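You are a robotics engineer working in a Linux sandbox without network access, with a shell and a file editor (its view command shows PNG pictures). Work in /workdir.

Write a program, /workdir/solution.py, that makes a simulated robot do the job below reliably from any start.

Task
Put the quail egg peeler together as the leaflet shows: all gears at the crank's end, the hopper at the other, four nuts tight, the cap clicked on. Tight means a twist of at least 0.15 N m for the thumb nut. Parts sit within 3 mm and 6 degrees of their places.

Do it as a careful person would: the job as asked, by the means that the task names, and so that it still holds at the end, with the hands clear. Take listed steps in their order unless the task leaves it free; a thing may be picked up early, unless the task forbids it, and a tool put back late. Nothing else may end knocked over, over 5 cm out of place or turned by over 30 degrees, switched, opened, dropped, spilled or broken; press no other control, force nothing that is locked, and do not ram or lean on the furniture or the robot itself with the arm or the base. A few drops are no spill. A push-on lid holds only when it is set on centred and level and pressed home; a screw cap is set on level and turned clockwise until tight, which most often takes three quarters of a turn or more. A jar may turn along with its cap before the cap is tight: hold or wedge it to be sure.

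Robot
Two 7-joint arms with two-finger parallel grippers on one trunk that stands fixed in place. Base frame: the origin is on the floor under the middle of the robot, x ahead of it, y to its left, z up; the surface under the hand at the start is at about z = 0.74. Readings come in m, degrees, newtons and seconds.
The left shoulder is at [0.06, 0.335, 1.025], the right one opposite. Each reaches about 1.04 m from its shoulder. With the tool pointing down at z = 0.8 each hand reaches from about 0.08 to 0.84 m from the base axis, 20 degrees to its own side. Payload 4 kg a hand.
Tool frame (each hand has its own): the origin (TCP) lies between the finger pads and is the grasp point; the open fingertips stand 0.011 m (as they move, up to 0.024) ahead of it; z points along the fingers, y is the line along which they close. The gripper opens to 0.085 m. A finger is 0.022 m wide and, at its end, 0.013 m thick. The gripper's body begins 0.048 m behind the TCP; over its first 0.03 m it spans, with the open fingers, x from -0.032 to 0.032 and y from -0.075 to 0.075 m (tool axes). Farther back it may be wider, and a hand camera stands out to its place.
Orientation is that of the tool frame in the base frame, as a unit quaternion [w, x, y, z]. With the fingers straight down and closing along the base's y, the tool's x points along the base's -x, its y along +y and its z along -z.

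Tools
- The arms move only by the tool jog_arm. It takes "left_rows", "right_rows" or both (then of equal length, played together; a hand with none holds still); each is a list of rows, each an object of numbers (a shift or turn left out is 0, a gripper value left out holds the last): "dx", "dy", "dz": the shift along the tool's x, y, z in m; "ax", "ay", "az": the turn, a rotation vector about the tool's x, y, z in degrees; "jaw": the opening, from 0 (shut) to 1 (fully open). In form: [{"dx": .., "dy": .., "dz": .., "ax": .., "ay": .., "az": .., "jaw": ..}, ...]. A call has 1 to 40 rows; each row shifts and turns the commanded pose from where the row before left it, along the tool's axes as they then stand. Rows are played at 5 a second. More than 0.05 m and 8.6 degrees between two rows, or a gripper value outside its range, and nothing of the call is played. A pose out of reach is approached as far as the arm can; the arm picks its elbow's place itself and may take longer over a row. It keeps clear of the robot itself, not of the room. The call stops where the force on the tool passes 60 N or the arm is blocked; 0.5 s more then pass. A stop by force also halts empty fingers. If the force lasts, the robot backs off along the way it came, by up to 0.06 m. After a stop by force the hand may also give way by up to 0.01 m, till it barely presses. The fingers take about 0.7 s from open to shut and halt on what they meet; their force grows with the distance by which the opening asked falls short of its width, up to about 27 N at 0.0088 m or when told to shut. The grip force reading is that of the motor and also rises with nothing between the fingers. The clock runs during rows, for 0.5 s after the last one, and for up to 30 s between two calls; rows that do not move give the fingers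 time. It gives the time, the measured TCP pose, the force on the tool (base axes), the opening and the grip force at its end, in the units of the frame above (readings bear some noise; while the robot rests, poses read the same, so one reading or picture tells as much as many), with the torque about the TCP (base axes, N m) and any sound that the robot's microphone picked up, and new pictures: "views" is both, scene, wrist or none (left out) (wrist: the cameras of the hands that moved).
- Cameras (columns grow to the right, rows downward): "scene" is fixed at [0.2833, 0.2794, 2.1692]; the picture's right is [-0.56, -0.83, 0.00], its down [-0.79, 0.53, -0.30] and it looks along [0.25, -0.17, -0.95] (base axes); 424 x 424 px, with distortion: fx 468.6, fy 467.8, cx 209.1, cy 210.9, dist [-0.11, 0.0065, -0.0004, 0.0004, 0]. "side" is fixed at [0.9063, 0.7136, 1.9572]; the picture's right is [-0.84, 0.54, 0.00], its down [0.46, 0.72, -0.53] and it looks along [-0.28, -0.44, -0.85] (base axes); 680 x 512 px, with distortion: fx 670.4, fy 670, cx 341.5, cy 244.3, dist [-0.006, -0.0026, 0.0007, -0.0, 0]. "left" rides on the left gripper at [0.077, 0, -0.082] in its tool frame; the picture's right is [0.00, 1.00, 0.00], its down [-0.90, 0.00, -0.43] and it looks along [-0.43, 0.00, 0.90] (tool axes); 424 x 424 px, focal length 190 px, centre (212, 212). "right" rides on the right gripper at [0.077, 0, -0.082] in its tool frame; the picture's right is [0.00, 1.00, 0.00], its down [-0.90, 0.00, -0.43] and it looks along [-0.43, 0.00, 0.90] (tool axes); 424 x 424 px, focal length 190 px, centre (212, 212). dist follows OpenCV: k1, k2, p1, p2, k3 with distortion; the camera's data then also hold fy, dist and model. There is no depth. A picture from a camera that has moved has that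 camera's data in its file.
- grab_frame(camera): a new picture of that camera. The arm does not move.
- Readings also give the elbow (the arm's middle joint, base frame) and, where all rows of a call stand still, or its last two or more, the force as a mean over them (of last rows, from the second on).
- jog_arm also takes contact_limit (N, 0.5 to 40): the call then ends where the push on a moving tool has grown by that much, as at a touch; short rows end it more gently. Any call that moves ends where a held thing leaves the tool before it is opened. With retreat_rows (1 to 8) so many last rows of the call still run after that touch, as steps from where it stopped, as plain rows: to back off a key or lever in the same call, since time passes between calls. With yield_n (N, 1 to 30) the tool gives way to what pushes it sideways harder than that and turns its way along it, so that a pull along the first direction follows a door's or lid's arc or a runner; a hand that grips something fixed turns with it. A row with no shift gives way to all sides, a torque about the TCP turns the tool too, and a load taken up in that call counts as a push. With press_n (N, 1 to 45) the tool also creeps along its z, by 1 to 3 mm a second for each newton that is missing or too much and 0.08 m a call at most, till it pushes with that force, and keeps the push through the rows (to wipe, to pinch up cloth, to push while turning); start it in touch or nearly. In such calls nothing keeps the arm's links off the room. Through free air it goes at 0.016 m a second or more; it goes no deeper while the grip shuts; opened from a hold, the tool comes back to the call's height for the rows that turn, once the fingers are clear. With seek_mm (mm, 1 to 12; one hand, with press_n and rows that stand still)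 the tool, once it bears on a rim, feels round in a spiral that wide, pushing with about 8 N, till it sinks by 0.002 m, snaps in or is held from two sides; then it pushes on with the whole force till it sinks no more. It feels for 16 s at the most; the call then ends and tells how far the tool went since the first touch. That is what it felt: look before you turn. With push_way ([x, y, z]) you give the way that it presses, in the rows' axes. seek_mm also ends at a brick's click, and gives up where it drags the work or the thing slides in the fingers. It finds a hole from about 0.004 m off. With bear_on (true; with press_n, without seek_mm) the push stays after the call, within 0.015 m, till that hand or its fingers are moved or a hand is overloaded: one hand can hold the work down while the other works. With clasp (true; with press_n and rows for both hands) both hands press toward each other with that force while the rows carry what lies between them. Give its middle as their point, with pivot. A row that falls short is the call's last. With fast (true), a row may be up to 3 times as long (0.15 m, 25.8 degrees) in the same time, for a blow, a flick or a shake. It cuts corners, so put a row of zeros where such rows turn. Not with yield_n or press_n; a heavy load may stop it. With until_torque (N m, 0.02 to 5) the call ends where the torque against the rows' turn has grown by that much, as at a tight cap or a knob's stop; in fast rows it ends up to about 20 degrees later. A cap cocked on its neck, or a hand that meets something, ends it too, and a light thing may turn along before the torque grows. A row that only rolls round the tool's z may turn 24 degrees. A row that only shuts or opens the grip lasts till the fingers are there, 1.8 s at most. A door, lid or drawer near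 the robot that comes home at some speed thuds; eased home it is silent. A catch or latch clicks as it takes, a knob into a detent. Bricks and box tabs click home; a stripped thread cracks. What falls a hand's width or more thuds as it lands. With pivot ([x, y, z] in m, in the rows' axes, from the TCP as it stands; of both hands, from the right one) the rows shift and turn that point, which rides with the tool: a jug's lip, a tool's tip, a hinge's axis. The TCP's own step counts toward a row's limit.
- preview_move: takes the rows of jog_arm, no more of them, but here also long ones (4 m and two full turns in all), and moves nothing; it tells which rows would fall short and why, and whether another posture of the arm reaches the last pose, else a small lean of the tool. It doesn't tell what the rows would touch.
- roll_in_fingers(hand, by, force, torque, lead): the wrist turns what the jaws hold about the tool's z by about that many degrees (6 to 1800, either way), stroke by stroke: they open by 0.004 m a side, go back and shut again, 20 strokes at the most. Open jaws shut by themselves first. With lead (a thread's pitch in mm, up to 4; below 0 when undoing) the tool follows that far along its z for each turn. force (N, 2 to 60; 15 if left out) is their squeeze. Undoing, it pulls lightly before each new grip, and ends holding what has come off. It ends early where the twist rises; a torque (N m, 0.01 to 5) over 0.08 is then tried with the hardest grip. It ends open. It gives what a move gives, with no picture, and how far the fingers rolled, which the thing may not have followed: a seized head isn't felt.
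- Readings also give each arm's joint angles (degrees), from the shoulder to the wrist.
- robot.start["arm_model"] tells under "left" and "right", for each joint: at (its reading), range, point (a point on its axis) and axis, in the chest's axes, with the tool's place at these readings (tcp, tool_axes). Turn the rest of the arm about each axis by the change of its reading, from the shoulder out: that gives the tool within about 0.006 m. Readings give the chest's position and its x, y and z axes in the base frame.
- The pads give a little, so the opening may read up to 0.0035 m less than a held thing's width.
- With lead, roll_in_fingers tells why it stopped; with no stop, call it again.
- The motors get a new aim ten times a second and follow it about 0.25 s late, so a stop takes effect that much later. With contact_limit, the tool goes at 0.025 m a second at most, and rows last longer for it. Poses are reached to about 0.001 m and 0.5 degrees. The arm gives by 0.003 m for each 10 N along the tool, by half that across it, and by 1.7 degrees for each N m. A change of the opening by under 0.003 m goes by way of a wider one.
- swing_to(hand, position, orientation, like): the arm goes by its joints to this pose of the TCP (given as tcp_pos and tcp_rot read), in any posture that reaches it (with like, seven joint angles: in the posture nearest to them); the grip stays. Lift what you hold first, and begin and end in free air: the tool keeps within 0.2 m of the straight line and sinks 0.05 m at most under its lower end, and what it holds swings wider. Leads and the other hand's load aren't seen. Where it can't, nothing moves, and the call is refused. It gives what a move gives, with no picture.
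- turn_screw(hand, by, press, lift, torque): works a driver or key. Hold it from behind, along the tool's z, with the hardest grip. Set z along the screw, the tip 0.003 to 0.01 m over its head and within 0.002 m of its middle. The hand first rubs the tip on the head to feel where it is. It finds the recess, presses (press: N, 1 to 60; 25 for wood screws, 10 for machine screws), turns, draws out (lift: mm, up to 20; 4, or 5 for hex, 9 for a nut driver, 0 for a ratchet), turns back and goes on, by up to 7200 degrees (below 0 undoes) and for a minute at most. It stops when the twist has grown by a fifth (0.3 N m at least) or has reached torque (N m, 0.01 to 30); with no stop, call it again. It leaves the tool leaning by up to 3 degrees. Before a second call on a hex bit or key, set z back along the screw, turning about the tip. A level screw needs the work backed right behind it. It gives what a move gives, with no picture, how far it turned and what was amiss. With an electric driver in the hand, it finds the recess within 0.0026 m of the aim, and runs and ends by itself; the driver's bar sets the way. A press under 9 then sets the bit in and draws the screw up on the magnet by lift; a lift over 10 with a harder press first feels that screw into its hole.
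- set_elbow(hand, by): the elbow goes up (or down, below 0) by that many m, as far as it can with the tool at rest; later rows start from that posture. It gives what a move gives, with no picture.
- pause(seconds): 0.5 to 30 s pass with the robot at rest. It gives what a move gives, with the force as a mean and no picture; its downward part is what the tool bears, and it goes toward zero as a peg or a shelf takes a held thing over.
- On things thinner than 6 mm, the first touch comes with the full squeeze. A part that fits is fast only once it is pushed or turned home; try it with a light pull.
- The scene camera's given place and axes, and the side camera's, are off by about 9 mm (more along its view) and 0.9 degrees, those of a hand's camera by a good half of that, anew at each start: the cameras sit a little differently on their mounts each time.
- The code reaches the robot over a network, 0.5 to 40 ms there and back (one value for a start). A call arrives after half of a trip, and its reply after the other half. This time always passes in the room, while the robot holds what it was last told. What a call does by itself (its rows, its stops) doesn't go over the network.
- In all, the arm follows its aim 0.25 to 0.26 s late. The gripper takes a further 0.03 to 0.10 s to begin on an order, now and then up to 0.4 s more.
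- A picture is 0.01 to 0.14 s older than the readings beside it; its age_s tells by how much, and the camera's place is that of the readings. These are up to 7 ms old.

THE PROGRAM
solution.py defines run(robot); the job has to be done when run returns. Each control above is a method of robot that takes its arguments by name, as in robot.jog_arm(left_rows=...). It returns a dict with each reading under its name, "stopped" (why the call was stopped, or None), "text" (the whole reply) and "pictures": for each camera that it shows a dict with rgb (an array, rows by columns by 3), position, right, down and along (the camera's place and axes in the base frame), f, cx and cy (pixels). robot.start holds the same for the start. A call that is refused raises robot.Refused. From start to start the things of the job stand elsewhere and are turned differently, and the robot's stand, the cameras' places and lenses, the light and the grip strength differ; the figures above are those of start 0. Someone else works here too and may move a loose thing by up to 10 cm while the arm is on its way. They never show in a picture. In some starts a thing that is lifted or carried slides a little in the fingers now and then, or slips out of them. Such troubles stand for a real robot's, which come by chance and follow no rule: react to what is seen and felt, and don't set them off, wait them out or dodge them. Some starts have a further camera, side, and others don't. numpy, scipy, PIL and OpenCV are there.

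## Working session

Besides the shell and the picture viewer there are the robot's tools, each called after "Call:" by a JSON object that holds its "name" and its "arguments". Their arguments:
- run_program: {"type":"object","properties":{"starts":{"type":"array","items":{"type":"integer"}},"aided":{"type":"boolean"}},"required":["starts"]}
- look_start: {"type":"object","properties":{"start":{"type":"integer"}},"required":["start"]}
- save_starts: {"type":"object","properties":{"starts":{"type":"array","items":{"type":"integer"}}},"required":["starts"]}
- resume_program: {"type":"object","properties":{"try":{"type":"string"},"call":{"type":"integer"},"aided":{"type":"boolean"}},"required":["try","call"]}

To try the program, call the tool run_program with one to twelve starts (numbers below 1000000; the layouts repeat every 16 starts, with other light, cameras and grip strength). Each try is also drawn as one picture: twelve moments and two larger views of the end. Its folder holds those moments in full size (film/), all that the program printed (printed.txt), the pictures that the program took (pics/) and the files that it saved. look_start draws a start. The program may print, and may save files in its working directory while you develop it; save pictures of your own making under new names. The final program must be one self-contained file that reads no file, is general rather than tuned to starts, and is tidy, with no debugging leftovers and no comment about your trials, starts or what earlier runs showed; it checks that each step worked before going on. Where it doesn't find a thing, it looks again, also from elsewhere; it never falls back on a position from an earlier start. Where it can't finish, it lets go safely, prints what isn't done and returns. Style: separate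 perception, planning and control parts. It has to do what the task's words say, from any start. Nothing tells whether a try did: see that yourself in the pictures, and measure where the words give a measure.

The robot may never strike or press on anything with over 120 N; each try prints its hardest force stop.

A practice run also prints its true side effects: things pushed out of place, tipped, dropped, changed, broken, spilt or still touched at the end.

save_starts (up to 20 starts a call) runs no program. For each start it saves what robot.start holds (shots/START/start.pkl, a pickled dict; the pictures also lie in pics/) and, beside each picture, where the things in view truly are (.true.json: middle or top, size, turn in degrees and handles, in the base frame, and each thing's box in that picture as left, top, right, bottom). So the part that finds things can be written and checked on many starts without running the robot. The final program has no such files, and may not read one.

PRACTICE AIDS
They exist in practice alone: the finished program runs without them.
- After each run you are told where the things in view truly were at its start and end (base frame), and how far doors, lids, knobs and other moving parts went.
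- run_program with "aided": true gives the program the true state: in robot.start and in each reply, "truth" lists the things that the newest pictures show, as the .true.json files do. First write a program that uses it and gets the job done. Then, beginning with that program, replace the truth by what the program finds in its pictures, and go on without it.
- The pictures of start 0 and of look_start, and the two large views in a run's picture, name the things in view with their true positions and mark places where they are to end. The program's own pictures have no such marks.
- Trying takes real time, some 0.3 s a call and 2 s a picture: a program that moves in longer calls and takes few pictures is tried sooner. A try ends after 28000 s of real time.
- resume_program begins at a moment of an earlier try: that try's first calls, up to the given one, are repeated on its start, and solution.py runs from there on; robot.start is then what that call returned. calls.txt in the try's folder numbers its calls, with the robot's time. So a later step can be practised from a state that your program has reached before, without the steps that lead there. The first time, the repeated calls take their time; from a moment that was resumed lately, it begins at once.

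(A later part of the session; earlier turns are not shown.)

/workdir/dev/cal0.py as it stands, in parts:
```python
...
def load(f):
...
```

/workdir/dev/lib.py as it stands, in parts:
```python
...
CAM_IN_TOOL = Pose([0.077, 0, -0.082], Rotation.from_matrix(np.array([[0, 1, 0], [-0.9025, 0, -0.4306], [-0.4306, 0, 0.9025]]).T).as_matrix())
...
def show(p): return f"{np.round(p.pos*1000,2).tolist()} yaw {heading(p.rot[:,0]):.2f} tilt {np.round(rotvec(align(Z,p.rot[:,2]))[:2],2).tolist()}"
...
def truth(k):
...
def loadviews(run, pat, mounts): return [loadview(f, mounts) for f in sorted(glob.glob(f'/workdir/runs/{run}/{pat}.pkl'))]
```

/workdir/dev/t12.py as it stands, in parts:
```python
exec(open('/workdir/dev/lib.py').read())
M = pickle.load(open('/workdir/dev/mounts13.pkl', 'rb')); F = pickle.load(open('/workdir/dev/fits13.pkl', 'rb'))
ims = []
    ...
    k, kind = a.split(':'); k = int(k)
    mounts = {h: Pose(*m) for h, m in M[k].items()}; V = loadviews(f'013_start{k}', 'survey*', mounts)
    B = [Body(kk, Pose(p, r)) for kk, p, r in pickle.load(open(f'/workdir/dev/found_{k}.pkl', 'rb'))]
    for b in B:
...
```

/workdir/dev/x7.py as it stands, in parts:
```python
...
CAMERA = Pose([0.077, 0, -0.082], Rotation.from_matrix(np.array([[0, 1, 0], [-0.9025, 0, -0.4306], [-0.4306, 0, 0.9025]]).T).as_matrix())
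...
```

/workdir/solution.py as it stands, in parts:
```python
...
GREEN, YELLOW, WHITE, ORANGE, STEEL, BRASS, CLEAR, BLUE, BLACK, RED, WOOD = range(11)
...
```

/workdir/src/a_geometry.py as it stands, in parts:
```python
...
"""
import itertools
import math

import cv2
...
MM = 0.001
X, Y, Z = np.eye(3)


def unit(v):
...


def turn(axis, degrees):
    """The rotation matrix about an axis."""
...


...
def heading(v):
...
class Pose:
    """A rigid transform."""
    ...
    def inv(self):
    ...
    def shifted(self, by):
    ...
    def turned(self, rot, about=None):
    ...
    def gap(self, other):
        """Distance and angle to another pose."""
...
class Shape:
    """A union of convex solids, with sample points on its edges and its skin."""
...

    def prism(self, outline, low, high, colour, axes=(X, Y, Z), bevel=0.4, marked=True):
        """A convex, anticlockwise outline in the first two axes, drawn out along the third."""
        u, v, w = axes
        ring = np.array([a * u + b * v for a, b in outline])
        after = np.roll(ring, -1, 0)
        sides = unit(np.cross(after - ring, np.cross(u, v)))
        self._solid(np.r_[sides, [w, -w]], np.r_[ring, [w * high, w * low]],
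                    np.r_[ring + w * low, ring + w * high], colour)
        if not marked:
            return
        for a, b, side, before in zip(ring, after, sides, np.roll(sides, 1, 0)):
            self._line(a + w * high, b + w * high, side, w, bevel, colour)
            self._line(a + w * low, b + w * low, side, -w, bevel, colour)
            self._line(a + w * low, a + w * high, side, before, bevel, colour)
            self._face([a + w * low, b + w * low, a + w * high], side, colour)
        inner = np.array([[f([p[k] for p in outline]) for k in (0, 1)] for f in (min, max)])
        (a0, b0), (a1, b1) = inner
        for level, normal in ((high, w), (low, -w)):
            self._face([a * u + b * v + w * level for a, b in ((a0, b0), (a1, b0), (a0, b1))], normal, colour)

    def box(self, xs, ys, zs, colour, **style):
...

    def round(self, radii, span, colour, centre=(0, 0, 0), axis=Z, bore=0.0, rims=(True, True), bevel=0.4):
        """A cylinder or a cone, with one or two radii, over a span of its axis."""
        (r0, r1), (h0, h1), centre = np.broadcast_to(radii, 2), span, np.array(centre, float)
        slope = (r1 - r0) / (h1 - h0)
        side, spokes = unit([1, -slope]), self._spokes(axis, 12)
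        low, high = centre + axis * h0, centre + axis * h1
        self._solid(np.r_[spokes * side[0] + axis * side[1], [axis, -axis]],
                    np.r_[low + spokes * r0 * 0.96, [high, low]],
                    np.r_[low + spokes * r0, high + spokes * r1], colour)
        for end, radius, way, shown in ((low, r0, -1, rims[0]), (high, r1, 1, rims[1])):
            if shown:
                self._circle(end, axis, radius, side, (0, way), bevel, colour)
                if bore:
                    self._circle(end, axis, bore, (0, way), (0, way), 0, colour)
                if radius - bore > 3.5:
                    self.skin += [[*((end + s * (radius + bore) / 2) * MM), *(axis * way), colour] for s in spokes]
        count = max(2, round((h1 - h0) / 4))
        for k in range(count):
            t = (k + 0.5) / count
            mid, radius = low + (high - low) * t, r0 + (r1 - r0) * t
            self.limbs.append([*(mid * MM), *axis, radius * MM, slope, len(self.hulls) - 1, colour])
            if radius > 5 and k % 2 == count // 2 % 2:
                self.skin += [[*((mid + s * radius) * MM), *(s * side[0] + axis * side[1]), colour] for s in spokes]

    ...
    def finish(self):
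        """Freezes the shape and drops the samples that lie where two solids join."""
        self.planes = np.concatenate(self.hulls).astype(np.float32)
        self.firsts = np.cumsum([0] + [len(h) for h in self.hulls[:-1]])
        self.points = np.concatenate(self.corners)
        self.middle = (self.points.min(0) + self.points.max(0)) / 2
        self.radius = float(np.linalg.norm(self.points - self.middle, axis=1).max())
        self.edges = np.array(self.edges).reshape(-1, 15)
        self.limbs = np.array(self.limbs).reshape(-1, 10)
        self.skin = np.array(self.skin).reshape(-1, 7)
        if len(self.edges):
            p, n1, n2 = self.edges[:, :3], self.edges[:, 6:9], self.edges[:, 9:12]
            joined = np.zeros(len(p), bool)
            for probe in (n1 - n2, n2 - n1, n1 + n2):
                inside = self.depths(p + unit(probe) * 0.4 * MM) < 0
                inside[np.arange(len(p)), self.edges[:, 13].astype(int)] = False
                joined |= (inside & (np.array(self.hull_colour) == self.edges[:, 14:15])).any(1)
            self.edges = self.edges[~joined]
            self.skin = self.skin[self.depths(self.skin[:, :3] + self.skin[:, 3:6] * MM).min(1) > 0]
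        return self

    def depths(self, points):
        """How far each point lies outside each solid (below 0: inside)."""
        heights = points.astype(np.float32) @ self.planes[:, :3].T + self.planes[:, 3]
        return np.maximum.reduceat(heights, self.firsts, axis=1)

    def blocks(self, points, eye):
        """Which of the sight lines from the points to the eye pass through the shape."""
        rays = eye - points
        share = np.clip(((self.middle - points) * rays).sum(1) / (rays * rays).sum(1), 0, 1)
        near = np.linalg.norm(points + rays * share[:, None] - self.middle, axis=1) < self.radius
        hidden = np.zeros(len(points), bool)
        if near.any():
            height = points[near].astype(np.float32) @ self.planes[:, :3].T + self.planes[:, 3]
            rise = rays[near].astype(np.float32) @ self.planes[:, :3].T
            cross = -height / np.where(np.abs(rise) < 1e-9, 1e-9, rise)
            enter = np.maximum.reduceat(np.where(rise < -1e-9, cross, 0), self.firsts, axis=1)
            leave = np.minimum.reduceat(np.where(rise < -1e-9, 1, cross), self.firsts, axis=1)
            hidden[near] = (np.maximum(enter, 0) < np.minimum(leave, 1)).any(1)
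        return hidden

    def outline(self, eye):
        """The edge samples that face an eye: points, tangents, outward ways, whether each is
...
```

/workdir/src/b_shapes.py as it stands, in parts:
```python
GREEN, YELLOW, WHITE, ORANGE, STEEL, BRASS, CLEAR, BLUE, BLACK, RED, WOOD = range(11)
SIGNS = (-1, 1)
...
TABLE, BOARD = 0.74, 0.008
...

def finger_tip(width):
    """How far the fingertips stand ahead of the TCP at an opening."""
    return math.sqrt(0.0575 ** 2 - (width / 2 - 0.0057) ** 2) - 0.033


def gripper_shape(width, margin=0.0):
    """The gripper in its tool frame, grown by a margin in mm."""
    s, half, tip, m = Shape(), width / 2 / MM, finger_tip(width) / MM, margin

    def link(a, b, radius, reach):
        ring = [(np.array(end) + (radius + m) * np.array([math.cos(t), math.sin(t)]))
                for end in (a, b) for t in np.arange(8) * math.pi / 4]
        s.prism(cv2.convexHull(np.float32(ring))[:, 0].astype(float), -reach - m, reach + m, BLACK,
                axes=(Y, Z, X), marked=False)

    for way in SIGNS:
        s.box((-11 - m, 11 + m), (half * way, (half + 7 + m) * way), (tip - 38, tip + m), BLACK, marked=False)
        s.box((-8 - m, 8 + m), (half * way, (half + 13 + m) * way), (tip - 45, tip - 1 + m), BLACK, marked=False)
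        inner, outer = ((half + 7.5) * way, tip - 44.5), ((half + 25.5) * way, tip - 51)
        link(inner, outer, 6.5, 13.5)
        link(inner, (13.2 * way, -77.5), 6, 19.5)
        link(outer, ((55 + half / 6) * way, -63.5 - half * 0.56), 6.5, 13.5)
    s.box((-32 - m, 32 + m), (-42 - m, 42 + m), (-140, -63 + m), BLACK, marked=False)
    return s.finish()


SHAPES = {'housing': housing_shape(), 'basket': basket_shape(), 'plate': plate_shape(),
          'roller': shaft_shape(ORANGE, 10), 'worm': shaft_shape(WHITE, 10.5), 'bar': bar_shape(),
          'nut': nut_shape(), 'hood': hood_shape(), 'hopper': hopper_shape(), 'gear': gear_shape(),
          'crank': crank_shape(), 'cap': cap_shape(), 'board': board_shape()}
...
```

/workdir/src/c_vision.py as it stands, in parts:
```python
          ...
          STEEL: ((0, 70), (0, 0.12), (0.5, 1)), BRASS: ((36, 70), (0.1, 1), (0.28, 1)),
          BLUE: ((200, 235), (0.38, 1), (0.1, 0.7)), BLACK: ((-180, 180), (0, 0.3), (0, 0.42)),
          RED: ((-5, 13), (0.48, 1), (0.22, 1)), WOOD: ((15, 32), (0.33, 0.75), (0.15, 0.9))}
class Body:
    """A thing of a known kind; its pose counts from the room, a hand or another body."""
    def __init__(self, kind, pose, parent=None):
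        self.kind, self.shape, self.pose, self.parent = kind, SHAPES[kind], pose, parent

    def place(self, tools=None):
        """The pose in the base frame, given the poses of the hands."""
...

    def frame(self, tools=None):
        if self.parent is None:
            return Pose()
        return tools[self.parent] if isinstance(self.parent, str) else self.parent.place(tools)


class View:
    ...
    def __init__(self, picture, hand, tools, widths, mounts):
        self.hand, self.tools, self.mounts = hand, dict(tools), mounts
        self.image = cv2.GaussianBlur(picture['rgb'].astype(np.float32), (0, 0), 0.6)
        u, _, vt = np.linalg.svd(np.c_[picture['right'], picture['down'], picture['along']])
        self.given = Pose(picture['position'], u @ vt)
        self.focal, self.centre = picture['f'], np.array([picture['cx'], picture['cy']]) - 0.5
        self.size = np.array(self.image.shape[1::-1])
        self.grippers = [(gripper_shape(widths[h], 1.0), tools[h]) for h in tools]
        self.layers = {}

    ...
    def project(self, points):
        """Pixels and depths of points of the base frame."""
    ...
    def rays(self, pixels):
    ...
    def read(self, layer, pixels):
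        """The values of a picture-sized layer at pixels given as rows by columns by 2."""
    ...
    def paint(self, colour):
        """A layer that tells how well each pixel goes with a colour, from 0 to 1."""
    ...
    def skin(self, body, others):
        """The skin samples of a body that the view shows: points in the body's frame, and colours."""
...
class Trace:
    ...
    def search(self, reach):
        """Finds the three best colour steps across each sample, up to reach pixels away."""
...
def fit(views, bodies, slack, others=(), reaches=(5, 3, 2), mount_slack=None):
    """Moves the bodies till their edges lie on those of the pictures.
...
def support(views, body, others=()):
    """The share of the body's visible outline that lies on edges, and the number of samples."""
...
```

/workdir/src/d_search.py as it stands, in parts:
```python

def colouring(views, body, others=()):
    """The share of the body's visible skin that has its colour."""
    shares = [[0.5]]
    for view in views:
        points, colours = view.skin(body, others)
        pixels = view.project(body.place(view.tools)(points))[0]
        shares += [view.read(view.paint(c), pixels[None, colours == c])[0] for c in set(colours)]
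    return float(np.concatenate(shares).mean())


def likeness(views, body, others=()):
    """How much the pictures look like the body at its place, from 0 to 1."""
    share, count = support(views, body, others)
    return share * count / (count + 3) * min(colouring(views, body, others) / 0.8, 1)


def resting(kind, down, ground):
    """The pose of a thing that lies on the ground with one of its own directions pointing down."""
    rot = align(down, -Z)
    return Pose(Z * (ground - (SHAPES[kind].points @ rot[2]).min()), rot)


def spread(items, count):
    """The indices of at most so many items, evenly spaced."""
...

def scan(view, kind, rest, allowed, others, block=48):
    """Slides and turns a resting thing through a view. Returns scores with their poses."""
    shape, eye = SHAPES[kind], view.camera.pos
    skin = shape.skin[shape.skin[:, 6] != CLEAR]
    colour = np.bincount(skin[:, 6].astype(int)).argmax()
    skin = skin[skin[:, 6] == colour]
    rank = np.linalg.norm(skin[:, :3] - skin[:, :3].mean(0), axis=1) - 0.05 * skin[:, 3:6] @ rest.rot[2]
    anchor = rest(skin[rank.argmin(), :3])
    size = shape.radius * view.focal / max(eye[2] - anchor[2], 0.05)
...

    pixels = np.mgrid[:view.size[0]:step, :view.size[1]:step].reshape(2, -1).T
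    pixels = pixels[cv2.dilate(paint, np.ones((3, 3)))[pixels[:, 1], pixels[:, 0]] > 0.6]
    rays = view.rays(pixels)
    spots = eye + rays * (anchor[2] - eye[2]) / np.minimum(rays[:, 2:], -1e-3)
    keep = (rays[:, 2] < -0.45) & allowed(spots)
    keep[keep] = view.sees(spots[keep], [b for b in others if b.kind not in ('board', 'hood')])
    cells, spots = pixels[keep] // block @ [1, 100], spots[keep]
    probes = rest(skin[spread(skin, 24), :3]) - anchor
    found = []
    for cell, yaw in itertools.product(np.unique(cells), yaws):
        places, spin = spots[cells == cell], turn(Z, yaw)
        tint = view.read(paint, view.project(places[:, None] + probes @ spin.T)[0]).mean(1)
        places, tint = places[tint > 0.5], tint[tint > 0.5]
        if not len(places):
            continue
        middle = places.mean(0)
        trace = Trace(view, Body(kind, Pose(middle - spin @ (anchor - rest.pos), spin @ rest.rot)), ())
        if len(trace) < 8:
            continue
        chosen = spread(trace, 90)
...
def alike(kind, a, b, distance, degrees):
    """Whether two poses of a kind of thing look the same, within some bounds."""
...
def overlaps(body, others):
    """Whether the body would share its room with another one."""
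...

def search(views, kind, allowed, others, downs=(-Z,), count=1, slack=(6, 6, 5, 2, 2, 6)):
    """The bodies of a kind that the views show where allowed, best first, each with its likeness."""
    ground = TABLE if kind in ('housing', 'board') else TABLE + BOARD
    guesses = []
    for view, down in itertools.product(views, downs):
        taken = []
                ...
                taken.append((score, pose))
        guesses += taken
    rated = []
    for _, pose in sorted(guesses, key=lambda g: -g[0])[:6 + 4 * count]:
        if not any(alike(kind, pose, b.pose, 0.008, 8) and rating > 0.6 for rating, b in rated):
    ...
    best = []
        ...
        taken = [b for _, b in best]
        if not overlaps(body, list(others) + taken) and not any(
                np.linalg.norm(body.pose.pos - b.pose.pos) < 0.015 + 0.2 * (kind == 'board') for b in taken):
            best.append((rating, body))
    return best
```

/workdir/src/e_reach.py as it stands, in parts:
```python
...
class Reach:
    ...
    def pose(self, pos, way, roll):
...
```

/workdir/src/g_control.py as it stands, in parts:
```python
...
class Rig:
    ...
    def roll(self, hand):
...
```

View /workdir/v/a.png

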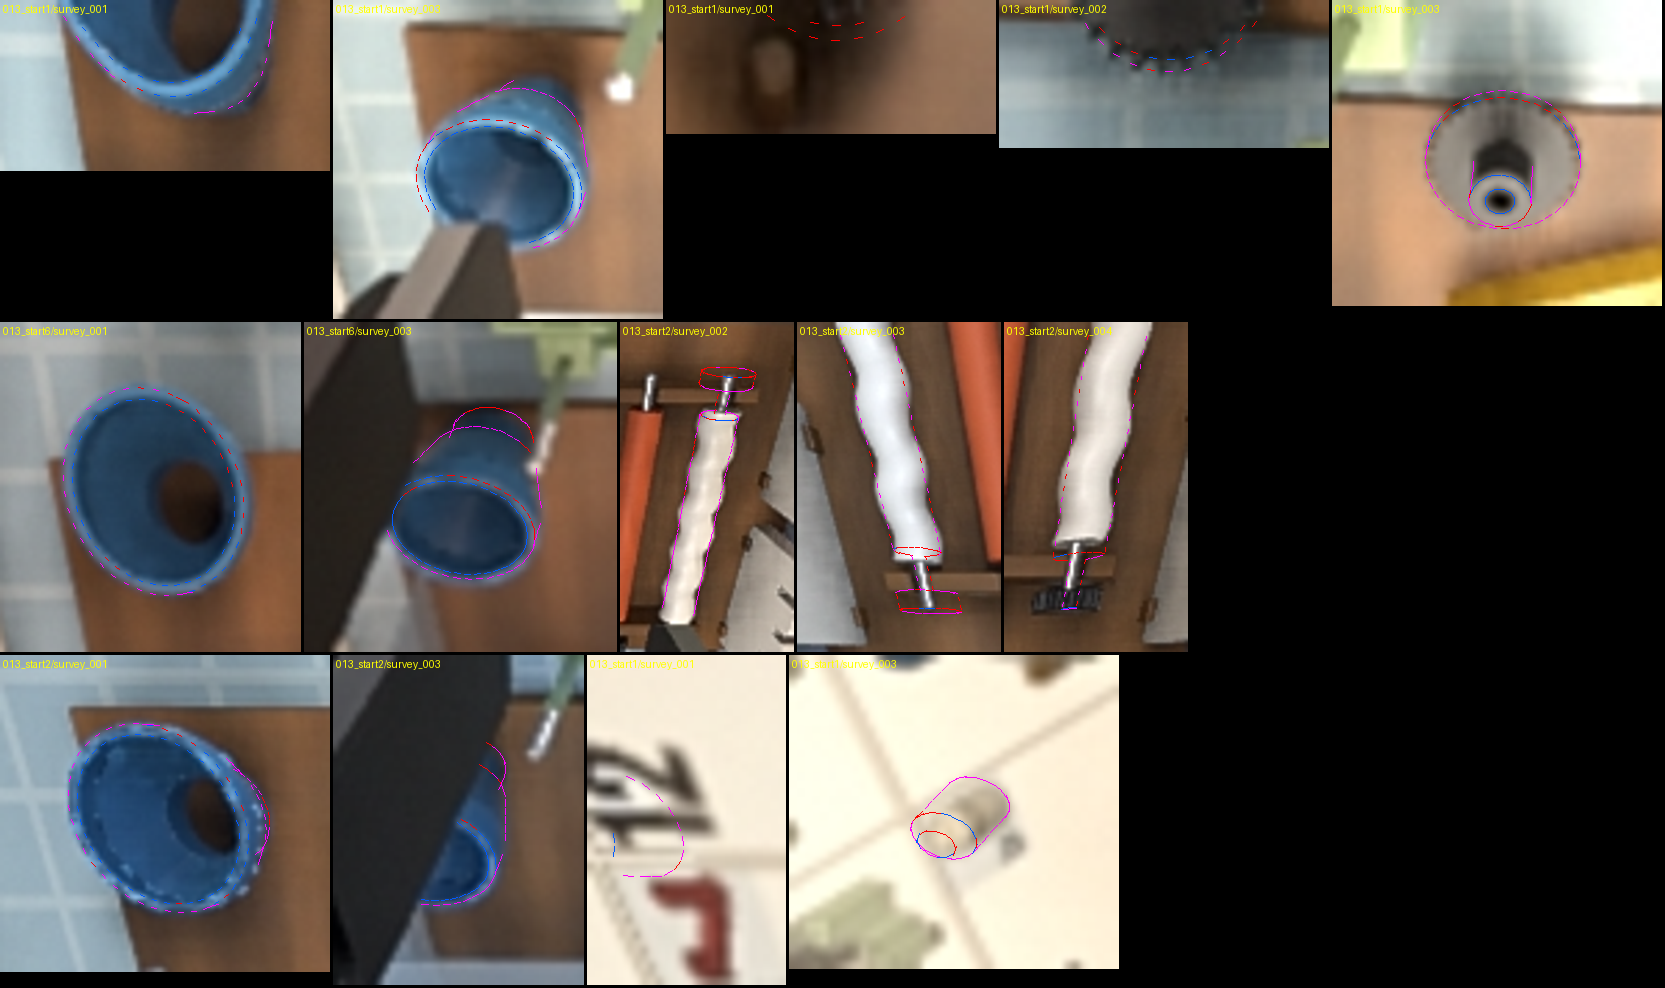

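```bash
cd /workdir && python - <<'EOF'
p='src/c_vision.py'; s=open(p).read()
s=s.replace("BLUE: ((200, 235), (0.38, 1), (0.1, 0.7)), BLACK: ((-180, 180), (0, 0.3), (0, 0.42)),","BLUE: ((200, 235), (0.33, 1), (0.1, 0.8)), BLACK: ((-180, 180), (0, 0.3), (0, 0.52)),")
open(p,'w').write(s)
p='src/d_search.py'; s=open(p).read()
a=s.index('def colouring'); b=s.index('def resting')
s=s[:a]+'''def colouring(views, body, others=()):
    """The share of the body's visible skin that has its colour; small patches count for more."""
    shares = {}
    for view in views:
        points, colours = view.skin(body, others)
        pixels = view.project(body.place(view.tools)(points))[0]
        for colour in set(colours):
            shares.setdefault(colour, []).extend(view.read(view.paint(colour), pixels[None, colours == colour])[0])
    weights = [len(s) ** 0.5 for s in shares.values()]
    return (0.5 + sum(np.mean(s) * w for s, w in zip(shares.values(), weights))) / (1 + sum(weights))


def likeness(views, body, others=()):
    """How much the pictures look like the body at its place, from 0 to 1."""
    share, count = support(views, body, others)
    few = 0.03 * (len(body.shape.edges) + 2 * len(body.shape.limbs))
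    return share * count / (count + few) * min(0.3 + 0.85 * colouring(views, body, others), 1)


'''+s[b:]
a=s.index("    probes = rest(skin"); b=s.index("        middle = places.mean(0)")
s=s[:a]+'''    inner = rest(skin[spread(skin, 20), :3]) - anchor
    ways = np.array([turn(Z, t) @ X for t in range(0, 360, 30)])
    outer = (rest(shape.points) - anchor)[(rest(shape.points) @ ways.T).argmax(0)] + ways * 0.008
    outer = np.r_[outer, (outer + np.roll(outer, 1, 0)) / 2] * [1, 1, 0]

    def tints(places, probes):
        return view.read(paint, view.project(places[:, None] + probes)[0]).mean(1)

    options = []
    for cell, yaw in itertools.product(np.unique(cells), yaws):
        places, spin = spots[cells == cell], turn(Z, yaw)
        some = places[spread(places, 90)]
        options.append(((tints(some, inner @ spin.T) - 0.5 * tints(some, outer @ spin.T)).max(), places, spin))
    found = []
    for _, places, spin in sorted(options, key=lambda o: -o[0])[:budget]:
        tint = tints(places, inner @ spin.T)
        places, tint = places[tint > 0.45], tint[tint > 0.45]
        if not len(places):
            continue
'''+s[b:]
s=s.replace("def scan(view, kind, rest, allowed, others, block=48):","def scan(view, kind, rest, allowed, others, block=40, budget=100):")
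open(p,'w').write(s)
EOF
cat > dev/t11.py <<'EOF'
exec(open('/workdir/dev/lib.py').read())
M = pickle.load(open('/workdir/dev/mounts13.pkl', 'rb')); F = pickle.load(open('/workdir/dev/fits13.pkl', 'rb'))
COUNT = dict(housing=1, basket=1, roller=2, board=2, hood=1, plate=2, worm=1, bar=2, hopper=1, gear=1, crank=1, nut=4, cap=1)
anywhere = lambda p: (p[:, 0] > .25) & (p[:, 0] < .9) & (np.abs(p[:, 1] - .05) < .6)
for k in map(int, sys.argv[1:]):
    mounts = {h: Pose(*m) for h, m in M[k].items()}; V = loadviews(f'013_start{k}', 'survey*', mounts)
    found = []; line = []; allowed = anywhere
    for kind, n in COUNT.items():
        if kind == 'board':
            P = np.array([b.pose.pos for b in found[1:]]); allowed = lambda p: np.linalg.norm(p[:, None, :2] - P[:, :2], axis=2).min(1) < .13
        t0 = time.time(); r = search(V, kind, allowed, found, count=n); s = ''
        for i, (q, b) in enumerate(r[:n + 1]):
            T = [Pose(p, R) for kk, p, R in F[k] if kk == kind]
            ok = any(alike(kind, b.pose, t, .006, 25 if kind == 'nut' else 6) for t in T)
            s += f" {'|' if i == n else ''}{q:.2f}{'' if ok or i == n else '?' + str((b.pose.pos * 1000).round().astype(int).tolist()).replace(' ', '')}"
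        found += [b for q, b in r[:n]]
        if kind == 'board':
            hull = cv2.convexHull(np.float32(np.concatenate([b.pose(b.shape.points)[:, :2] for b in found[-2:]])))
            allowed = lambda p: np.array([cv2.pointPolygonTest(hull, (float(q[0]), float(q[1])), True) > -.05 for q in p], bool)
        line.append(f'{kind}({time.time() - t0:.0f}s){s}')
    print(k, '; '.join(line), flush=True)
    pickle.dump([(b.kind, b.pose.pos, b.pose.rot) for b in found], open(f'/workdir/dev/found_{k}.pkl', 'wb'))
EOF
export OMP_NUM_THREADS=1 OPENBLAS_NUM_THREADS=1; (python dev/t11.py 1 2 3 4 5 14 > v/o1.txt 2>&1 &  python dev/t11.py 6 7 9 10 11 15 > v/o2.txt 2>&1; wait); cat v/o1.txt v/o2.txt
```

```text
1 housing(9s) 0.81 |0.21; basket(4s) 0.85 |0.58; roller(5s) 0.87 0.85 |0.34; board(6s) 0.74?[573,-285,740] 0.66?[574,284,741]; hood(17s) 0.77 |0.42; plate(12s) 0.85 0.85 |0.52; worm(14s) 0.75 |0.49; bar(9s) 0.91 0.87 |0.50; hopper(1s) 0.68 |0.17; gear(3s) 0.66 |0.31; crank(4s) 0.86 |0.52; nut(5s) 0.91 0.90 0.88?[447,-427,739] 0.70?[791,362,747] |0.59; cap(3s) 0.78?[414,72,745] |0.55
2 housing(10s) 0.78 |0.21; basket(4s) 0.86 |0.27; roller(5s) 0.79 0.78 |0.39; board(6s) 0.62?[625,-138,736] 0.42?[585,382,741]; hood(12s) 0.84 |0.41; plate(9s) 0.89 0.88 |0.50; worm(9s) 0.69 |0.28; bar(7s) 0.88 0.81 |0.31; hopper(2s) 0.73 |0.30; gear(3s) 0.88 |0.38; crank(4s) 0.81; nut(4s) 0.88 0.85 0.83?[472,-232,748] 0.76 |0.67; cap(3s) 0.83?[560,342,748]
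3 housing(9s) 0.80 |0.23; basket(4s) 0.82 |0.53; roller(5s) 0.82 0.82; board(7s) 0.61?[574,-192,740] 0.44?[529,338,740]; hood(13s) 0.75 |0.43; plate(9s) 0.87 0.76 |0.44; worm(10s) 0.75 |0.50; bar(7s) 0.87 0.85 |0.52; hopper(1s) 0.86 |0.22; gear(3s) 0.78 |0.55; crank(5s) 0.84 |0.31; nut(4s) 0.91?[481,-345,740] 0.87 0.70?[392,-144,750] 0.64?[482,377,741] |0.64; cap(2s) 0.77?[526,285,749] |0.00
4 housing(7s) 0.83; basket(3s) 0.86; roller(4s) 0.82 0.82 |0.21; board(6s) 0.75?[623,-244,737] 0.74?[638,333,741]; hood(15s) 0.88 |0.46; plate(11s) 0.87 0.85 |0.56; worm(13s) 0.68 |0.55; bar(9s) 0.91 0.61?[841,393,746] |0.55; hopper(1s) 0.66 |0.21; gear(3s) 0.79 |0.51; crank(4s) 0.89 |0.53; nut(6s) 0.90 0.90 0.84?[484,-354,747] 0.82 |0.71; cap(4s) 0.79?[514,-7,742] |0.69
5 housing(10s) 0.73 |0.19; basket(4s) 0.76 |0.30; roller(4s) 0.80 0.69?[666,-216,761] |0.17; board(6s) 0.60?[623,-208,743] 0.30?[659,381,742]; hood(12s) 0.79 |0.46; plate(9s) 0.83 0.82 |0.54; worm(10s) 0.73 |0.51; bar(8s) 0.85 0.84 |0.56; hopper(1s) 0.52 |0.26; gear(4s) 0.82 |0.47; crank(8s) 0.84 |0.54; nut(5s) 0.90 0.85 0.80 0.64?[462,-307,744] |0.57; cap(3s) 0.76?[545,267,749] |0.72
14 housing(12s) 0.74 |0.19; basket(7s) 0.80 |0.37; roller(7s) 0.79 0.76 |0.30; board(7s) 0.63?[635,-136,741] 0.52?[625,434,746]; hood(12s) 0.80 |0.49; plate(9s) 0.86 0.80 |0.49; worm(9s) 0.71 |0.39; bar(7s) 0.90 0.90 |0.36; hopper(3s) 0.81 |0.30; gear(5s) 0.81 |0.43; crank(4s) 0.81 |0.48; nut(5s) 0.93 0.83?[438,-123,748] 0.75?[462,-296,740] 0.70?[440,-59,748] |0.64; cap(3s) 0.82?[607,293,740]
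6 housing(9s) 0.65 |0.26; basket(4s) 0.78; roller(6s) 0.80 0.77 |0.26; board(6s) 0.66?[562,-137,730] 0.45?[605,415,741]; hood(17s) 0.81 |0.37; plate(12s) 0.86 0.85 |0.46; worm(12s) 0.70 |0.60; bar(8s) 0.87 0.81 |0.70; hopper(1s) 0.72; gear(4s) 0.78 |0.47; crank(5s) 0.84 |0.50; nut(5s) 0.88 0.87?[419,-208,747] 0.78 0.64?[765,503,753] |0.63; cap(3s) 0.82?[466,358,749]
7 housing(10s) 0.81 |0.24; basket(4s) 0.86 |0.26; roller(3s) 0.79 0.75; board(5s) 0.72?[625,-342,741] 0.27?[489,212,754]; hood(14s) 0.86 |0.48; plate(10s) 0.87 0.87 |0.53; worm(10s) 0.74 |0.41; bar(8s) 0.91 0.90 |0.50; hopper(1s) 0.81 |0.12; gear(4s) 0.75 |0.52; crank(3s) 0.91; nut(5s) 0.92 0.91?[529,-485,742] 0.91 0.90 |0.64; cap(2s) 0.75?[546,-72,744] |0.38
9 housing(8s) 0.80; basket(4s) 0.87; roller(6s) 0.87 0.82 |0.28; board(6s) 0.72?[575,-243,740] 0.60?[605,336,742]; hood(15s) 0.86 |0.37; plate(11s) 0.83 0.81 |0.54; worm(12s) 0.76 |0.61; bar(8s) 0.88 0.84 |0.71; hopper(2s) 0.78 |0.20; gear(3s) 0.82 |0.46; crank(5s) 0.90 |0.59; nut(5s) 0.92?[385,-387,741] 0.82 0.76 0.76 |0.71; cap(3s) 0.73?[596,157,746] |0.73
10 housing(9s) 0.76 |0.23; basket(4s) 0.84 |0.51; roller(4s) 0.84 0.83 |0.22; board(6s) 0.59?[525,332,741] 0.57?[521,-246,734]; hood(14s) 0.55?[594,392,747] |0.42; plate(10s) 0.84 0.83 |0.52; worm(10s) 0.77 |0.68; bar(7s) 0.83 0.76 |0.66; hopper(1s) 0.84 |0.40; gear(3s) 0.82 |0.52; crank(5s) 0.89 |0.39; nut(5s) 0.89?[388,-400,739] 0.79 0.64 0.64?[731,418,751] |0.54; cap(3s) 0.82?[449,242,748] |0.74
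11 housing(8s) 0.80 |0.23; basket(4s) 0.88 |0.58; roller(5s) 0.83 0.81; board(6s) 0.62?[625,-141,741] 0.35?[643,430,745]; hood(13s) 0.85 |0.41; plate(11s) 0.87 0.80 |0.53; worm(12s) 0.72 |0.67; bar(10s) 0.88 0.87 |0.64; hopper(2s) 0.58 |0.25; gear(4s) 0.85 |0.49; crank(6s) 0.80 |0.48; nut(5s) 0.88 0.86 0.81?[503,-278,741] 0.71 |0.71; cap(3s) 0.65?[539,311,752] |0.23
15 housing(12s) 0.81; basket(5s) 0.81 |0.49; roller(5s) 0.83 0.81; board(6s) 0.57?[538,-177,741] 0.22?[623,350,736]; hood(15s) 0.85 |0.46; plate(9s) 0.88 0.88 |0.56; worm(10s) 0.77 |0.66; bar(8s) 0.84?[531,-221,751] 0.81?[486,-222,750] |0.63; hopper(1s) 0.72 |0.29; gear(4s) 0.78 |0.45; crank(4s) 0.86; nut(6s) 0.92?[480,-401,741] 0.83 0.80 0.79 |0.64; cap(3s) 0.79?[463,275,749] |0.62
```

```bash
cd /workdir && cat > dev/t13.py <<'EOF'
exec(open('/workdir/dev/lib.py').read())
for k in range(16):
    B = truth(k); s = f'{k:2d}'
    for b in B:
        if b.kind in ('housing', 'plate', 'hopper', 'hood'):
            sh = np.array([.06, -.335 if b.kind == 'plate' else .335, 1.025]); z = dict(housing=.117, plate=.062, hopper=.054, hood=.076)[b.kind]
            p = b.pose([-.04 * (b.kind == 'hood'), 0, z + .31])
            s += f' {b.kind} {b.pose.pos[:2].round(3).tolist()} {heading(b.pose.rot[:,0]):.0f} s={np.linalg.norm(p - sh):.3f}'
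    print(s)
EOF
python dev/t13.py; ls runs/004_start0 | head -50 | tr '\n' ' '; ls runs/00[89]_start0 | tr '\n' ' '
```

```text
 0 housing [0.629, 0.059] -112 s=0.648 plate [0.778, -0.189] -89 s=0.739 plate [0.781, -0.313] -89 s=0.728 hood [0.725, 0.376] -90 s=0.679 hopper [0.74, 0.245] -90 s=0.691
 1 housing [0.61, -0.021] 88 s=0.671 plate [0.717, -0.22] -88 s=0.674 plate [0.72, -0.344] -88 s=0.667 hood [0.675, 0.323] -93 s=0.627 hopper [0.684, 0.191] -93 s=0.646
 2 housing [0.621, 0.142] 27 s=0.610 plate [0.773, -0.077] -90 s=0.764 plate [0.771, -0.201] -90 s=0.730 hood [0.725, 0.476] -90 s=0.698 hopper [0.74, 0.345] -90 s=0.686
 3 housing [0.597, 0.104] -90 s=0.602 plate [0.72, -0.131] -90 s=0.697 plate [0.72, -0.255] -90 s=0.672 hood [0.663, 0.443] 85 s=0.613 hopper [0.686, 0.296] -88 s=0.633
 4 housing [0.676, 0.056] -76 s=0.691 plate [0.77, -0.181] -90 s=0.733 plate [0.77, -0.305] -90 s=0.717 hood [0.74, 0.374] -92 s=0.695 hopper [0.751, 0.243] -92 s=0.702
 5 housing [0.659, 0.114] -81 s=0.654 plate [0.768, -0.151] -91 s=0.738 plate [0.765, -0.275] -91 s=0.714 hood [0.714, 0.426] -91 s=0.677 hopper [0.727, 0.295] -91 s=0.674
 6 housing [0.544, 0.163] 180 s=0.533 plate [0.726, -0.077] -91 s=0.721 plate [0.725, -0.201] -91 s=0.685 hood [0.661, 0.46] -89 s=0.632 hopper [0.675, 0.309] -18 s=0.622
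 7 housing [0.677, -0.045] -83 s=0.739 plate [0.77, -0.281] -90 s=0.718 plate [0.77, -0.405] -90 s=0.720 hood [0.713, 0.266] -89 s=0.662 hopper [0.73, 0.136] -89 s=0.704
 8 housing [0.627, 0.133] 148 s=0.618 plate [0.77, -0.081] -90 s=0.760 plate [0.77, -0.205] -90 s=0.728 hood [0.725, 0.476] -90 s=0.698 hopper [0.74, 0.345] -90 s=0.686
 9 housing [0.525, 0.011] -172 s=0.584 plate [0.72, -0.181] -90 s=0.684 plate [0.72, -0.305] -90 s=0.667 hood [0.687, 0.375] -94 s=0.644 hopper [0.693, 0.243] -94 s=0.645
10 housing [0.455, 0.053] -98 s=0.506 plate [0.67, -0.181] -90 s=0.636 plate [0.67, -0.305] -90 s=0.618 hood [0.625, 0.376] -90 s=0.581 hopper [0.64, 0.245] -90 s=0.593
11 housing [0.601, 0.121] 158 s=0.599 plate [0.77, -0.081] -90 s=0.760 plate [0.77, -0.205] -90 s=0.728 hood [0.725, 0.476] -90 s=0.698 hopper [0.74, 0.345] -90 s=0.686
12 housing [0.494, 0.109] -5 s=0.509 plate [0.722, -0.135] -89 s=0.698 plate [0.725, -0.259] -89 s=0.676 hood [0.669, 0.439] -87 s=0.633 hopper [0.686, 0.285] 156 s=0.634
13 housing [0.632, 0.038] 10 s=0.660 plate [0.82, -0.181] -90 s=0.781 plate [0.82, -0.305] -90 s=0.767 hood [0.775, 0.376] -90 s=0.728 hopper [0.818, 0.226] -173 s=0.771
14 housing [0.583, 0.134] -161 s=0.578 plate [0.781, -0.078] -91 s=0.771 plate [0.779, -0.202] -91 s=0.737 hood [0.725, 0.476] -90 s=0.698 hopper [0.74, 0.345] -90 s=0.686
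15 housing [0.564, 0.028] 2 s=0.607 plate [0.723, -0.15] -88 s=0.695 plate [0.726, -0.274] -88 s=0.676 hood [0.678, 0.37] -93 s=0.634 hopper [0.686, 0.239] -93 s=0.639
bar_036.pkl bar_037.pkl bar_038.pkl bar_039.pkl basket_020.pkl basket_021.pkl basket_022.pkl basket_023.pkl calls.txt crank_016.pkl crank_017.pkl crank_018.pkl crank_019.pkl film film.png gear_012.pkl gear_013.pkl gear_014.pkl gear_015.pkl hood_024.pkl hood_025.pkl hood_026.pkl hood_027.pkl hopper_028.pkl hopper_029.pkl hopper_030.pkl hopper_031.pkl hous_001.pkl hous_002.pkl hous_003.pkl hous_004.pkl hous_005.pkl hous_006.pkl hous_007.pkl hous_008.pkl hous_009.pkl hous_010.pkl hous_011.pkl nut_032.pkl nut_033.pkl nut_034.pkl nut_035.pkl pics plate_044.pkl plate_045.pkl plate_046.pkl plate_047.pkl printed.txt roll_040.pkl roll_041.pkl runs/008_start0: basket_003.pkl basket_after_005.pkl basket_over_004.pkl calls.txt film film.png look_001.pkl look_002.pkl pics plate_006.pkl plate_009.pkl plate_after_008.pkl plate_after_011.pkl plate_over_007.pkl plate_over_010.pkl printed.txt roller_012.pkl roller_015.pkl roller_after_014.pkl roller_after_017.pkl roller_over_013.pkl roller_over_016.pkl solution.py worm_018.pkl worm_over_019.pkl  runs/009_start0: bar_002.pkl bar_005.pkl bar_after_004.pkl bar_after_007.pkl bar_over_003.pkl bar_over_006.pkl calls.txt film film.png nut_008.pkl nut_on_010.pkl nut_on_011.pkl nut_on_012.pkl nut_on_013.pkl nut_on_014.pkl nut_over_009.pkl pics printed.txt solution.py worm_after_001.pkl 
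```

```bash
cd /workdir && python - <<'EOF'
p='src/a_geometry.py'; s=open(p).read()
s=s.replace("import itertools\nimport math\n","import functools\nimport itertools\nimport math\nfrom collections import namedtuple\n")
s=s.replace("X, Y, Z = np.eye(3)\n","X, Y, Z = np.eye(3)\nDOWN = np.diag([-1.0, 1.0, -1.0])\n")
s=s.replace(", bevel=0.4, marked=True):",", bevel=0.4):").replace("        if not marked:\n            return\n","")
s=s.replace('''        self.middle = (self.points.min(0) + self.points.max(0)) / 2
''','''        self.low, self.high = self.points.min(0), self.points.max(0)
        self.middle = (self.low + self.high) / 2
''')
a=s.index("        self.edges = np.array(self.edges)"); b=s.index("    def depths")
s=s[:a]+'''        edges, skin, self.limbs = np.array(self.edges), np.array(self.skin), np.array(self.limbs).reshape(-1, 10)
        p, n1, n2 = edges[:, :3], edges[:, 6:9], edges[:, 9:12]
        joined = np.zeros(len(p), bool)
        for probe in (n1 - n2, n2 - n1, n1 + n2):
            inside = self.depths(p + unit(probe) * 0.4 * MM) < 0
            inside[np.arange(len(p)), edges[:, 13].astype(int)] = False
            joined |= (inside & (np.array(self.hull_colour) == edges[:, 14:15])).any(1)
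        self.edges = edges[~joined]
        self.skin = skin[self.depths(skin[:, :3] + skin[:, 3:6] * MM).min(1) > 0]
        self.cloud = np.r_[self.points, self.edges[:, :3], self.skin[:, :3]]
        return self

'''+s[b:]
s=s.replace('''    def blocks(self, points, eye):''','''    def distance(self, points, limit):
        """How near the nearest of some points comes to the shape, up to a limit."""
        points = points[((points > self.low - limit) & (points < self.high + limit)).all(1)]
        return float(self.depths(points).min(initial=limit))

    def blocks(self, points, eye):''')
open(p,'w').write(s)
p='src/b_shapes.py'; s=open(p).read()
a=s.index("def gripper_shape"); b=s.index("SHAPES = {")
s=s[:a]+'''@functools.lru_cache(maxsize=None)
def gripper_shape(opening, margin=0, camera=False):
    """The gripper in its tool frame at an opening in mm, grown by a margin in mm."""
    s, half, tip, m = Shape(), opening / 2, finger_tip(opening * MM) / MM, margin

    def link(a, b, radius, reach):
        ring = [(np.array(end) + (radius + m) * np.array([math.cos(t), math.sin(t)]))
                for end in (a, b) for t in np.arange(8) * math.pi / 4]
        s.prism(cv2.convexHull(np.float32(ring))[:, 0].astype(float), -reach - m, reach + m, BLACK, axes=(Y, Z, X))

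    for way in SIGNS:
        s.box((-11 - m, 11 + m), (half * way, (half + 7 + m) * way), (tip - 38, tip + m), BLACK)
        s.box((-8 - m, 8 + m), (half * way, (half + 13 + m) * way), (tip - 45, tip - 1 + m), BLACK)
        inner, outer = ((half + 7.5) * way, tip - 44.5), ((half + 25.5) * way, tip - 51)
        link(inner, outer, 6.5, 13.5)
        link(inner, (13.2 * way, -77.5), 6, 19.5)
        link(outer, ((55 + half / 6) * way, -63.5 - half * 0.56), 6.5, 13.5)
    s.box((-32 - m, 32 + m), (-42 - m, 42 + m), (-140, -63 + m), BLACK)
    if camera:
        s.box((32, 100), (-45, 45), (-135, -65), BLACK)
    return s.finish()


'''+s[b:]
s=s.replace("def finger_tip(width):","CAMERA = Pose((0.077, 0, -0.082), turn(Y, -25.5) @ turn(Z, 90))\n\n\ndef finger_tip(width):")
open(p,'w').write(s)
p='src/c_vision.py'; s=open(p).read()
s=s.replace("gripper_shape(widths[h], 1.0)","gripper_shape(round(widths[h] / MM), 1)")
s=s.replace('''        self.kind, self.shape, self.pose, self.parent = kind, SHAPES[kind], pose, parent
''','''        self.kind, self.shape, self.pose, self.parent = kind, SHAPES[kind], pose, parent
        self.views = []
''')
s=s.replace('''    def frame(self, tools=None):''','''    def attach(self, parent, tools=None):
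        """Gives the body another parent and leaves it where it is."""
        place, self.parent, self.views = self.place(tools), parent, []
        self.pose = self.frame(tools).inv() @ place

    def frame(self, tools=None):''')
open(p,'w').write(s)
p='src/d_search.py'; s=open(p).read()
s=s.replace('''    return share * count / (count + few) * min(0.3 + 0.85 * colouring(views, body, others), 1)
''','''    share /= 0.88 if body.kind == 'worm' else 1  # its thread makes its outline wavy
    return share * count / (count + few) * min(0.3 + 0.85 * colouring(views, body, others), 1)


def refit(views, body, others, slack, wide_slack=None, moves=()):
    """Fits a body near its pose and, if that is not convincing, more freely and from other
    poses: moves holds the shifts and turns that lead to them. Returns its likeness."""
    before = body.pose
    fit(views, [body], [slack], others)
    best = likeness(views, body, others), body.pose
    if wide_slack and best[0] < 0.8:
        bar = best[0] + 0.04
        for move in [Pose(), *moves]:
            body.pose = before.turned(move.rot, before(body.shape.middle)).shifted(move.pos)
            fit(views, [body], [wide_slack], others, reaches=(8, 5, 3, 2))
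            rating = likeness(views, body, others)
            if rating > bar:
                bar, best = rating, (rating, body.pose)
            if rating > 0.82:
                break
    rating, body.pose = best
    return rating
''')
s=s.replace('''def search(views, kind, allowed, others, downs=(-Z,), count=1, slack=(6, 6, 5, 2, 2, 6)):
    """The bodies of a kind that the views show where allowed, best first, each with its likeness."""
    ground = TABLE if kind in ('housing', 'board') else TABLE + BOARD
''','''def search(views, kind, allowed, others, downs=(-Z,), count=1, witnesses=()):
    """The bodies of a kind that the views show where allowed, best first, each with its likeness.
    The witnesses are further views in which they are fitted and judged."""
    ground, slack = (TABLE, (8, 8, 3, 1, 1, 6)) if kind == 'housing' else (TABLE + BOARD, (6, 6, 5, 3, 3, 6))
''')
s=s.replace('''    rated = []
''','''    rated, views = [], list(views) + list(witnesses)
''')
s=s.replace('''        if not overlaps(body, list(others) + taken) and not any(
                np.linalg.norm(body.pose.pos - b.pose.pos) < 0.015 + 0.2 * (kind == 'board') for b in taken):
''','''        if not overlaps(body, list(others) + taken) and not any(alike(kind, body.pose, b.pose, 0.015, 181) for b in taken):
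''')
s+='''

def find_boards(views, cell=0.004):
    """The two boards: oblongs of their size with wood inside and none around them."""
    x, y = np.meshgrid(np.arange(0.15, 1.05, cell), np.arange(-0.7, 0.8, cell))
    grid = np.stack([x, y, np.full(x.shape, TABLE + BOARD)], -1)
    wood = np.zeros(x.shape, np.float32)
    for view in views:
        pixels = view.project(grid)[0]
        seen = ((pixels > 0) & (pixels < view.size - 1)).all(2) & (view.rays(pixels)[..., 2] < -0.5)
        wood = np.maximum(wood, view.read(view.paint(WOOD), pixels) * seen)
    u, v = np.mgrid[-60:61, -60:61][::-1] * cell
    scores, yaws = [], range(-90, 90, 2)
    for yaw in yaws:
        local = np.stack([u, v, 0 * u], -1) @ turn(Z, yaw)
        beyond = (np.abs(local) - SHAPES['board'].high)[..., :2].max(2)
        inside, border, around = beyond < 0, (beyond < 0) & (beyond > -0.02), (beyond > 0.002) & (beyond < 0.02)
        kernel = inside / inside.sum() + border / border.sum() - 3 * around / around.sum()
        scores.append(cv2.filter2D(wood, -1, kernel.astype(np.float32), borderType=cv2.BORDER_CONSTANT))
    scores, boards = np.array(scores), []
    while len(boards) < 2 and scores.max() > 0.4:
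        k, row, column = np.unravel_index(scores.argmax(), scores.shape)
        boards.append(Body('board', Pose((x[row, column], y[row, column], TABLE), turn(Z, yaws[k]))))
        scores[:, np.hypot(x - x[row, column], y - y[row, column]) < 0.3] = 0
    return boards


def outline_of(*placed):
    """The convex outline, seen from above, of some shapes with their poses."""
    return cv2.convexHull(np.float32(np.concatenate([pose(shape.points)[:, :2] for shape, pose in placed])))[:, 0]


def beyond(outline, points):
    """How far points lie outside a convex outline (below 0: inside)."""
    normals = unit((np.roll(outline, -1, 0) - outline)[:, ::-1] * [1, -1])
    normals *= np.sign(((outline - outline.mean(0)) * normals).sum(1))[:, None]
    return (np.asarray(points)[..., :2] @ normals.T - (outline * normals).sum(1)).max(-1)


class Scene:
    """What is known of the things on the table."""

    def __init__(self):
        self.housing, self.boards, self.rack, self.parts = None, [], None, []

    def bodies(self, *without):
        return [b for b in [self.housing] + self.boards + self.parts if b is not None and b not in without]

    def loose(self, kind=None):
        return [b for b in self.parts if b.parent is None and kind in (None, b.kind)]

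    def fitted(self, kind):
        return [b for b in self.parts if b.parent is self.housing and b.kind == kind]

    def bench(self):
        """The outline of the two boards and the table between them."""
        return outline_of(*((b.shape, b.pose) for b in self.boards))

    def ground(self, points):
        """The level of the highest ground under some points."""
        under = any((beyond(outline_of((b.shape, b.pose)), points) < 0).any() for b in self.boards)
        return TABLE + BOARD * under
'''
open(p,'w').write(s)
EOF
cat > dev/t14.py <<'EOF'
exec(open('/workdir/dev/lib.py').read())
print(CAMERA.gap(CAM_IN_TOOL)); t0=time.time(); g=gripper_shape(30,0,True); print(len(g.cloud), len(g.planes), time.time()-t0, {k:len(s.cloud) for k,s in SHAPES.items()})
M = pickle.load(open('/workdir/dev/mounts13.pkl', 'rb')); F = pickle.load(open('/workdir/dev/fits13.pkl', 'rb'))
for k in M:
    mounts = {h: Pose(*m) for h, m in M[k].items()}; V = loadviews(f'013_start{k}', 'survey*', mounts)
    t0 = time.time(); B = find_boards(V); s = f'{k} {time.time()-t0:.1f}s '
    P = [Body(kk, Pose(p, r)) for kk, p, r in F[k]]
    for b in B:
        s += show(b.pose)[:-16]; fit(V, [b], [(5, 5, .01, .01, .01, 2)], P); s += f' -> {show(b.pose)[:-16]} {support(V, b, P)[0]:.2f} | '
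    print(s)
EOF
python dev/t14.py
```

```text
(0.0, 0.006701491862998071)
2155 108 0.1227717399597168 {'housing': 2847, 'basket': 941, 'plate': 608, 'roller': 512, 'worm': 514, 'bar': 328, 'nut': 188, 'hood': 848, 'hopper': 316, 'gear': 354, 'crank': 359, 'cap': 162, 'board': 656}
1 1.4s [574.0, -284.0, 740.0] yaw 2.00 -> [573.19, -285.06, 740.0] yaw 1.74 0.94 | [574.0, 280.0, 740.0] yaw -4.00 -> [574.24, 284.57, 740.0] yaw -2.72 0.94 | 
2 1.3s [626.0, -136.0, 740.0] yaw 0.00 -> [626.04, -137.15, 740.0] yaw -0.13  0.80 | [622.0, 432.0, 740.0] yaw 0.00 -> [623.55, 432.84, 740.0] yaw 0.03  0.95 | 
3 1.2s [574.0, -192.0, 740.0] yaw 0.00 -> [574.76, -192.1, 740.0] yaw 0.05 t 0.86 | [570.0, 376.0, 740.0] yaw 0.00 -> [568.03, 379.7, 740.0] yaw 1.95  0.92 | 
4 1.3s [622.0, -240.0, 740.0] yaw 0.00 -> [623.72, -242.27, 740.0] yaw -0.26  0.85 | [638.0, 332.0, 740.0] yaw -2.00 -> [637.63, 333.07, 740.0] yaw -1.41  0.92 | 
5 1.4s [622.0, -204.0, 740.0] yaw 0.00 -> [621.51, -208.39, 740.0] yaw -1.41  0.86 | [610.0, 384.0, 740.0] yaw 0.00 -> [611.64, 384.3, 740.0] yaw -1.11  0.92 | 
6 1.4s [578.0, -136.0, 740.0] yaw 0.00 -> [580.26, -135.77, 740.0] yaw -0.63 t 0.85 | [558.0, 412.0, 740.0] yaw 2.00 -> [560.24, 414.2, 740.0] yaw 1.43  0.95 | 
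7 1.3s [626.0, -340.0, 740.0] yaw 0.00 -> [624.32, -342.3, 740.0] yaw 0.05  0.94 | [614.0, 220.0, 740.0] yaw 0.00 -> [612.54, 221.27, 740.0] yaw 0.93  0.91 | 
9 1.2s [574.0, -240.0, 740.0] yaw 0.00 -> [574.39, -243.13, 740.0] yaw 0.06 0.91 | [582.0, 336.0, 740.0] yaw -4.00 -> [583.84, 337.0, 740.0] yaw -3.84  0.91 | 
10 1.3s [526.0, -240.0, 740.0] yaw 0.00 -> [524.82, -241.4, 740.0] yaw -0.01  0.80 | [526.0, 328.0, 740.0] yaw 0.00 -> [524.81, 331.4, 740.0] yaw -0.00  0.91 | 
11 1.3s [622.0, -144.0, 740.0] yaw 0.00 -> [624.23, -141.34, 740.0] yaw 0.08 t 0.80 | [622.0, 432.0, 740.0] yaw 0.00 -> [623.58, 433.8, 740.0] yaw -0.10  0.92 | 
14 1.3s [634.0, -136.0, 740.0] yaw 0.00 -> [635.12, -136.31, 740.0] yaw -0.95  0.78 | [626.0, 432.0, 740.0] yaw 0.00 -> [625.17, 434.13, 740.0] yaw 0.02  0.96 | 
15 1.3s [578.0, -212.0, 740.0] yaw 0.00 -> [578.92, -215.48, 740.0] yaw 1.62 t 0.92 | [574.0, 328.0, 740.0] yaw -4.00 -> [574.13, 331.39, 740.0] yaw -2.86  0.88 | 
```

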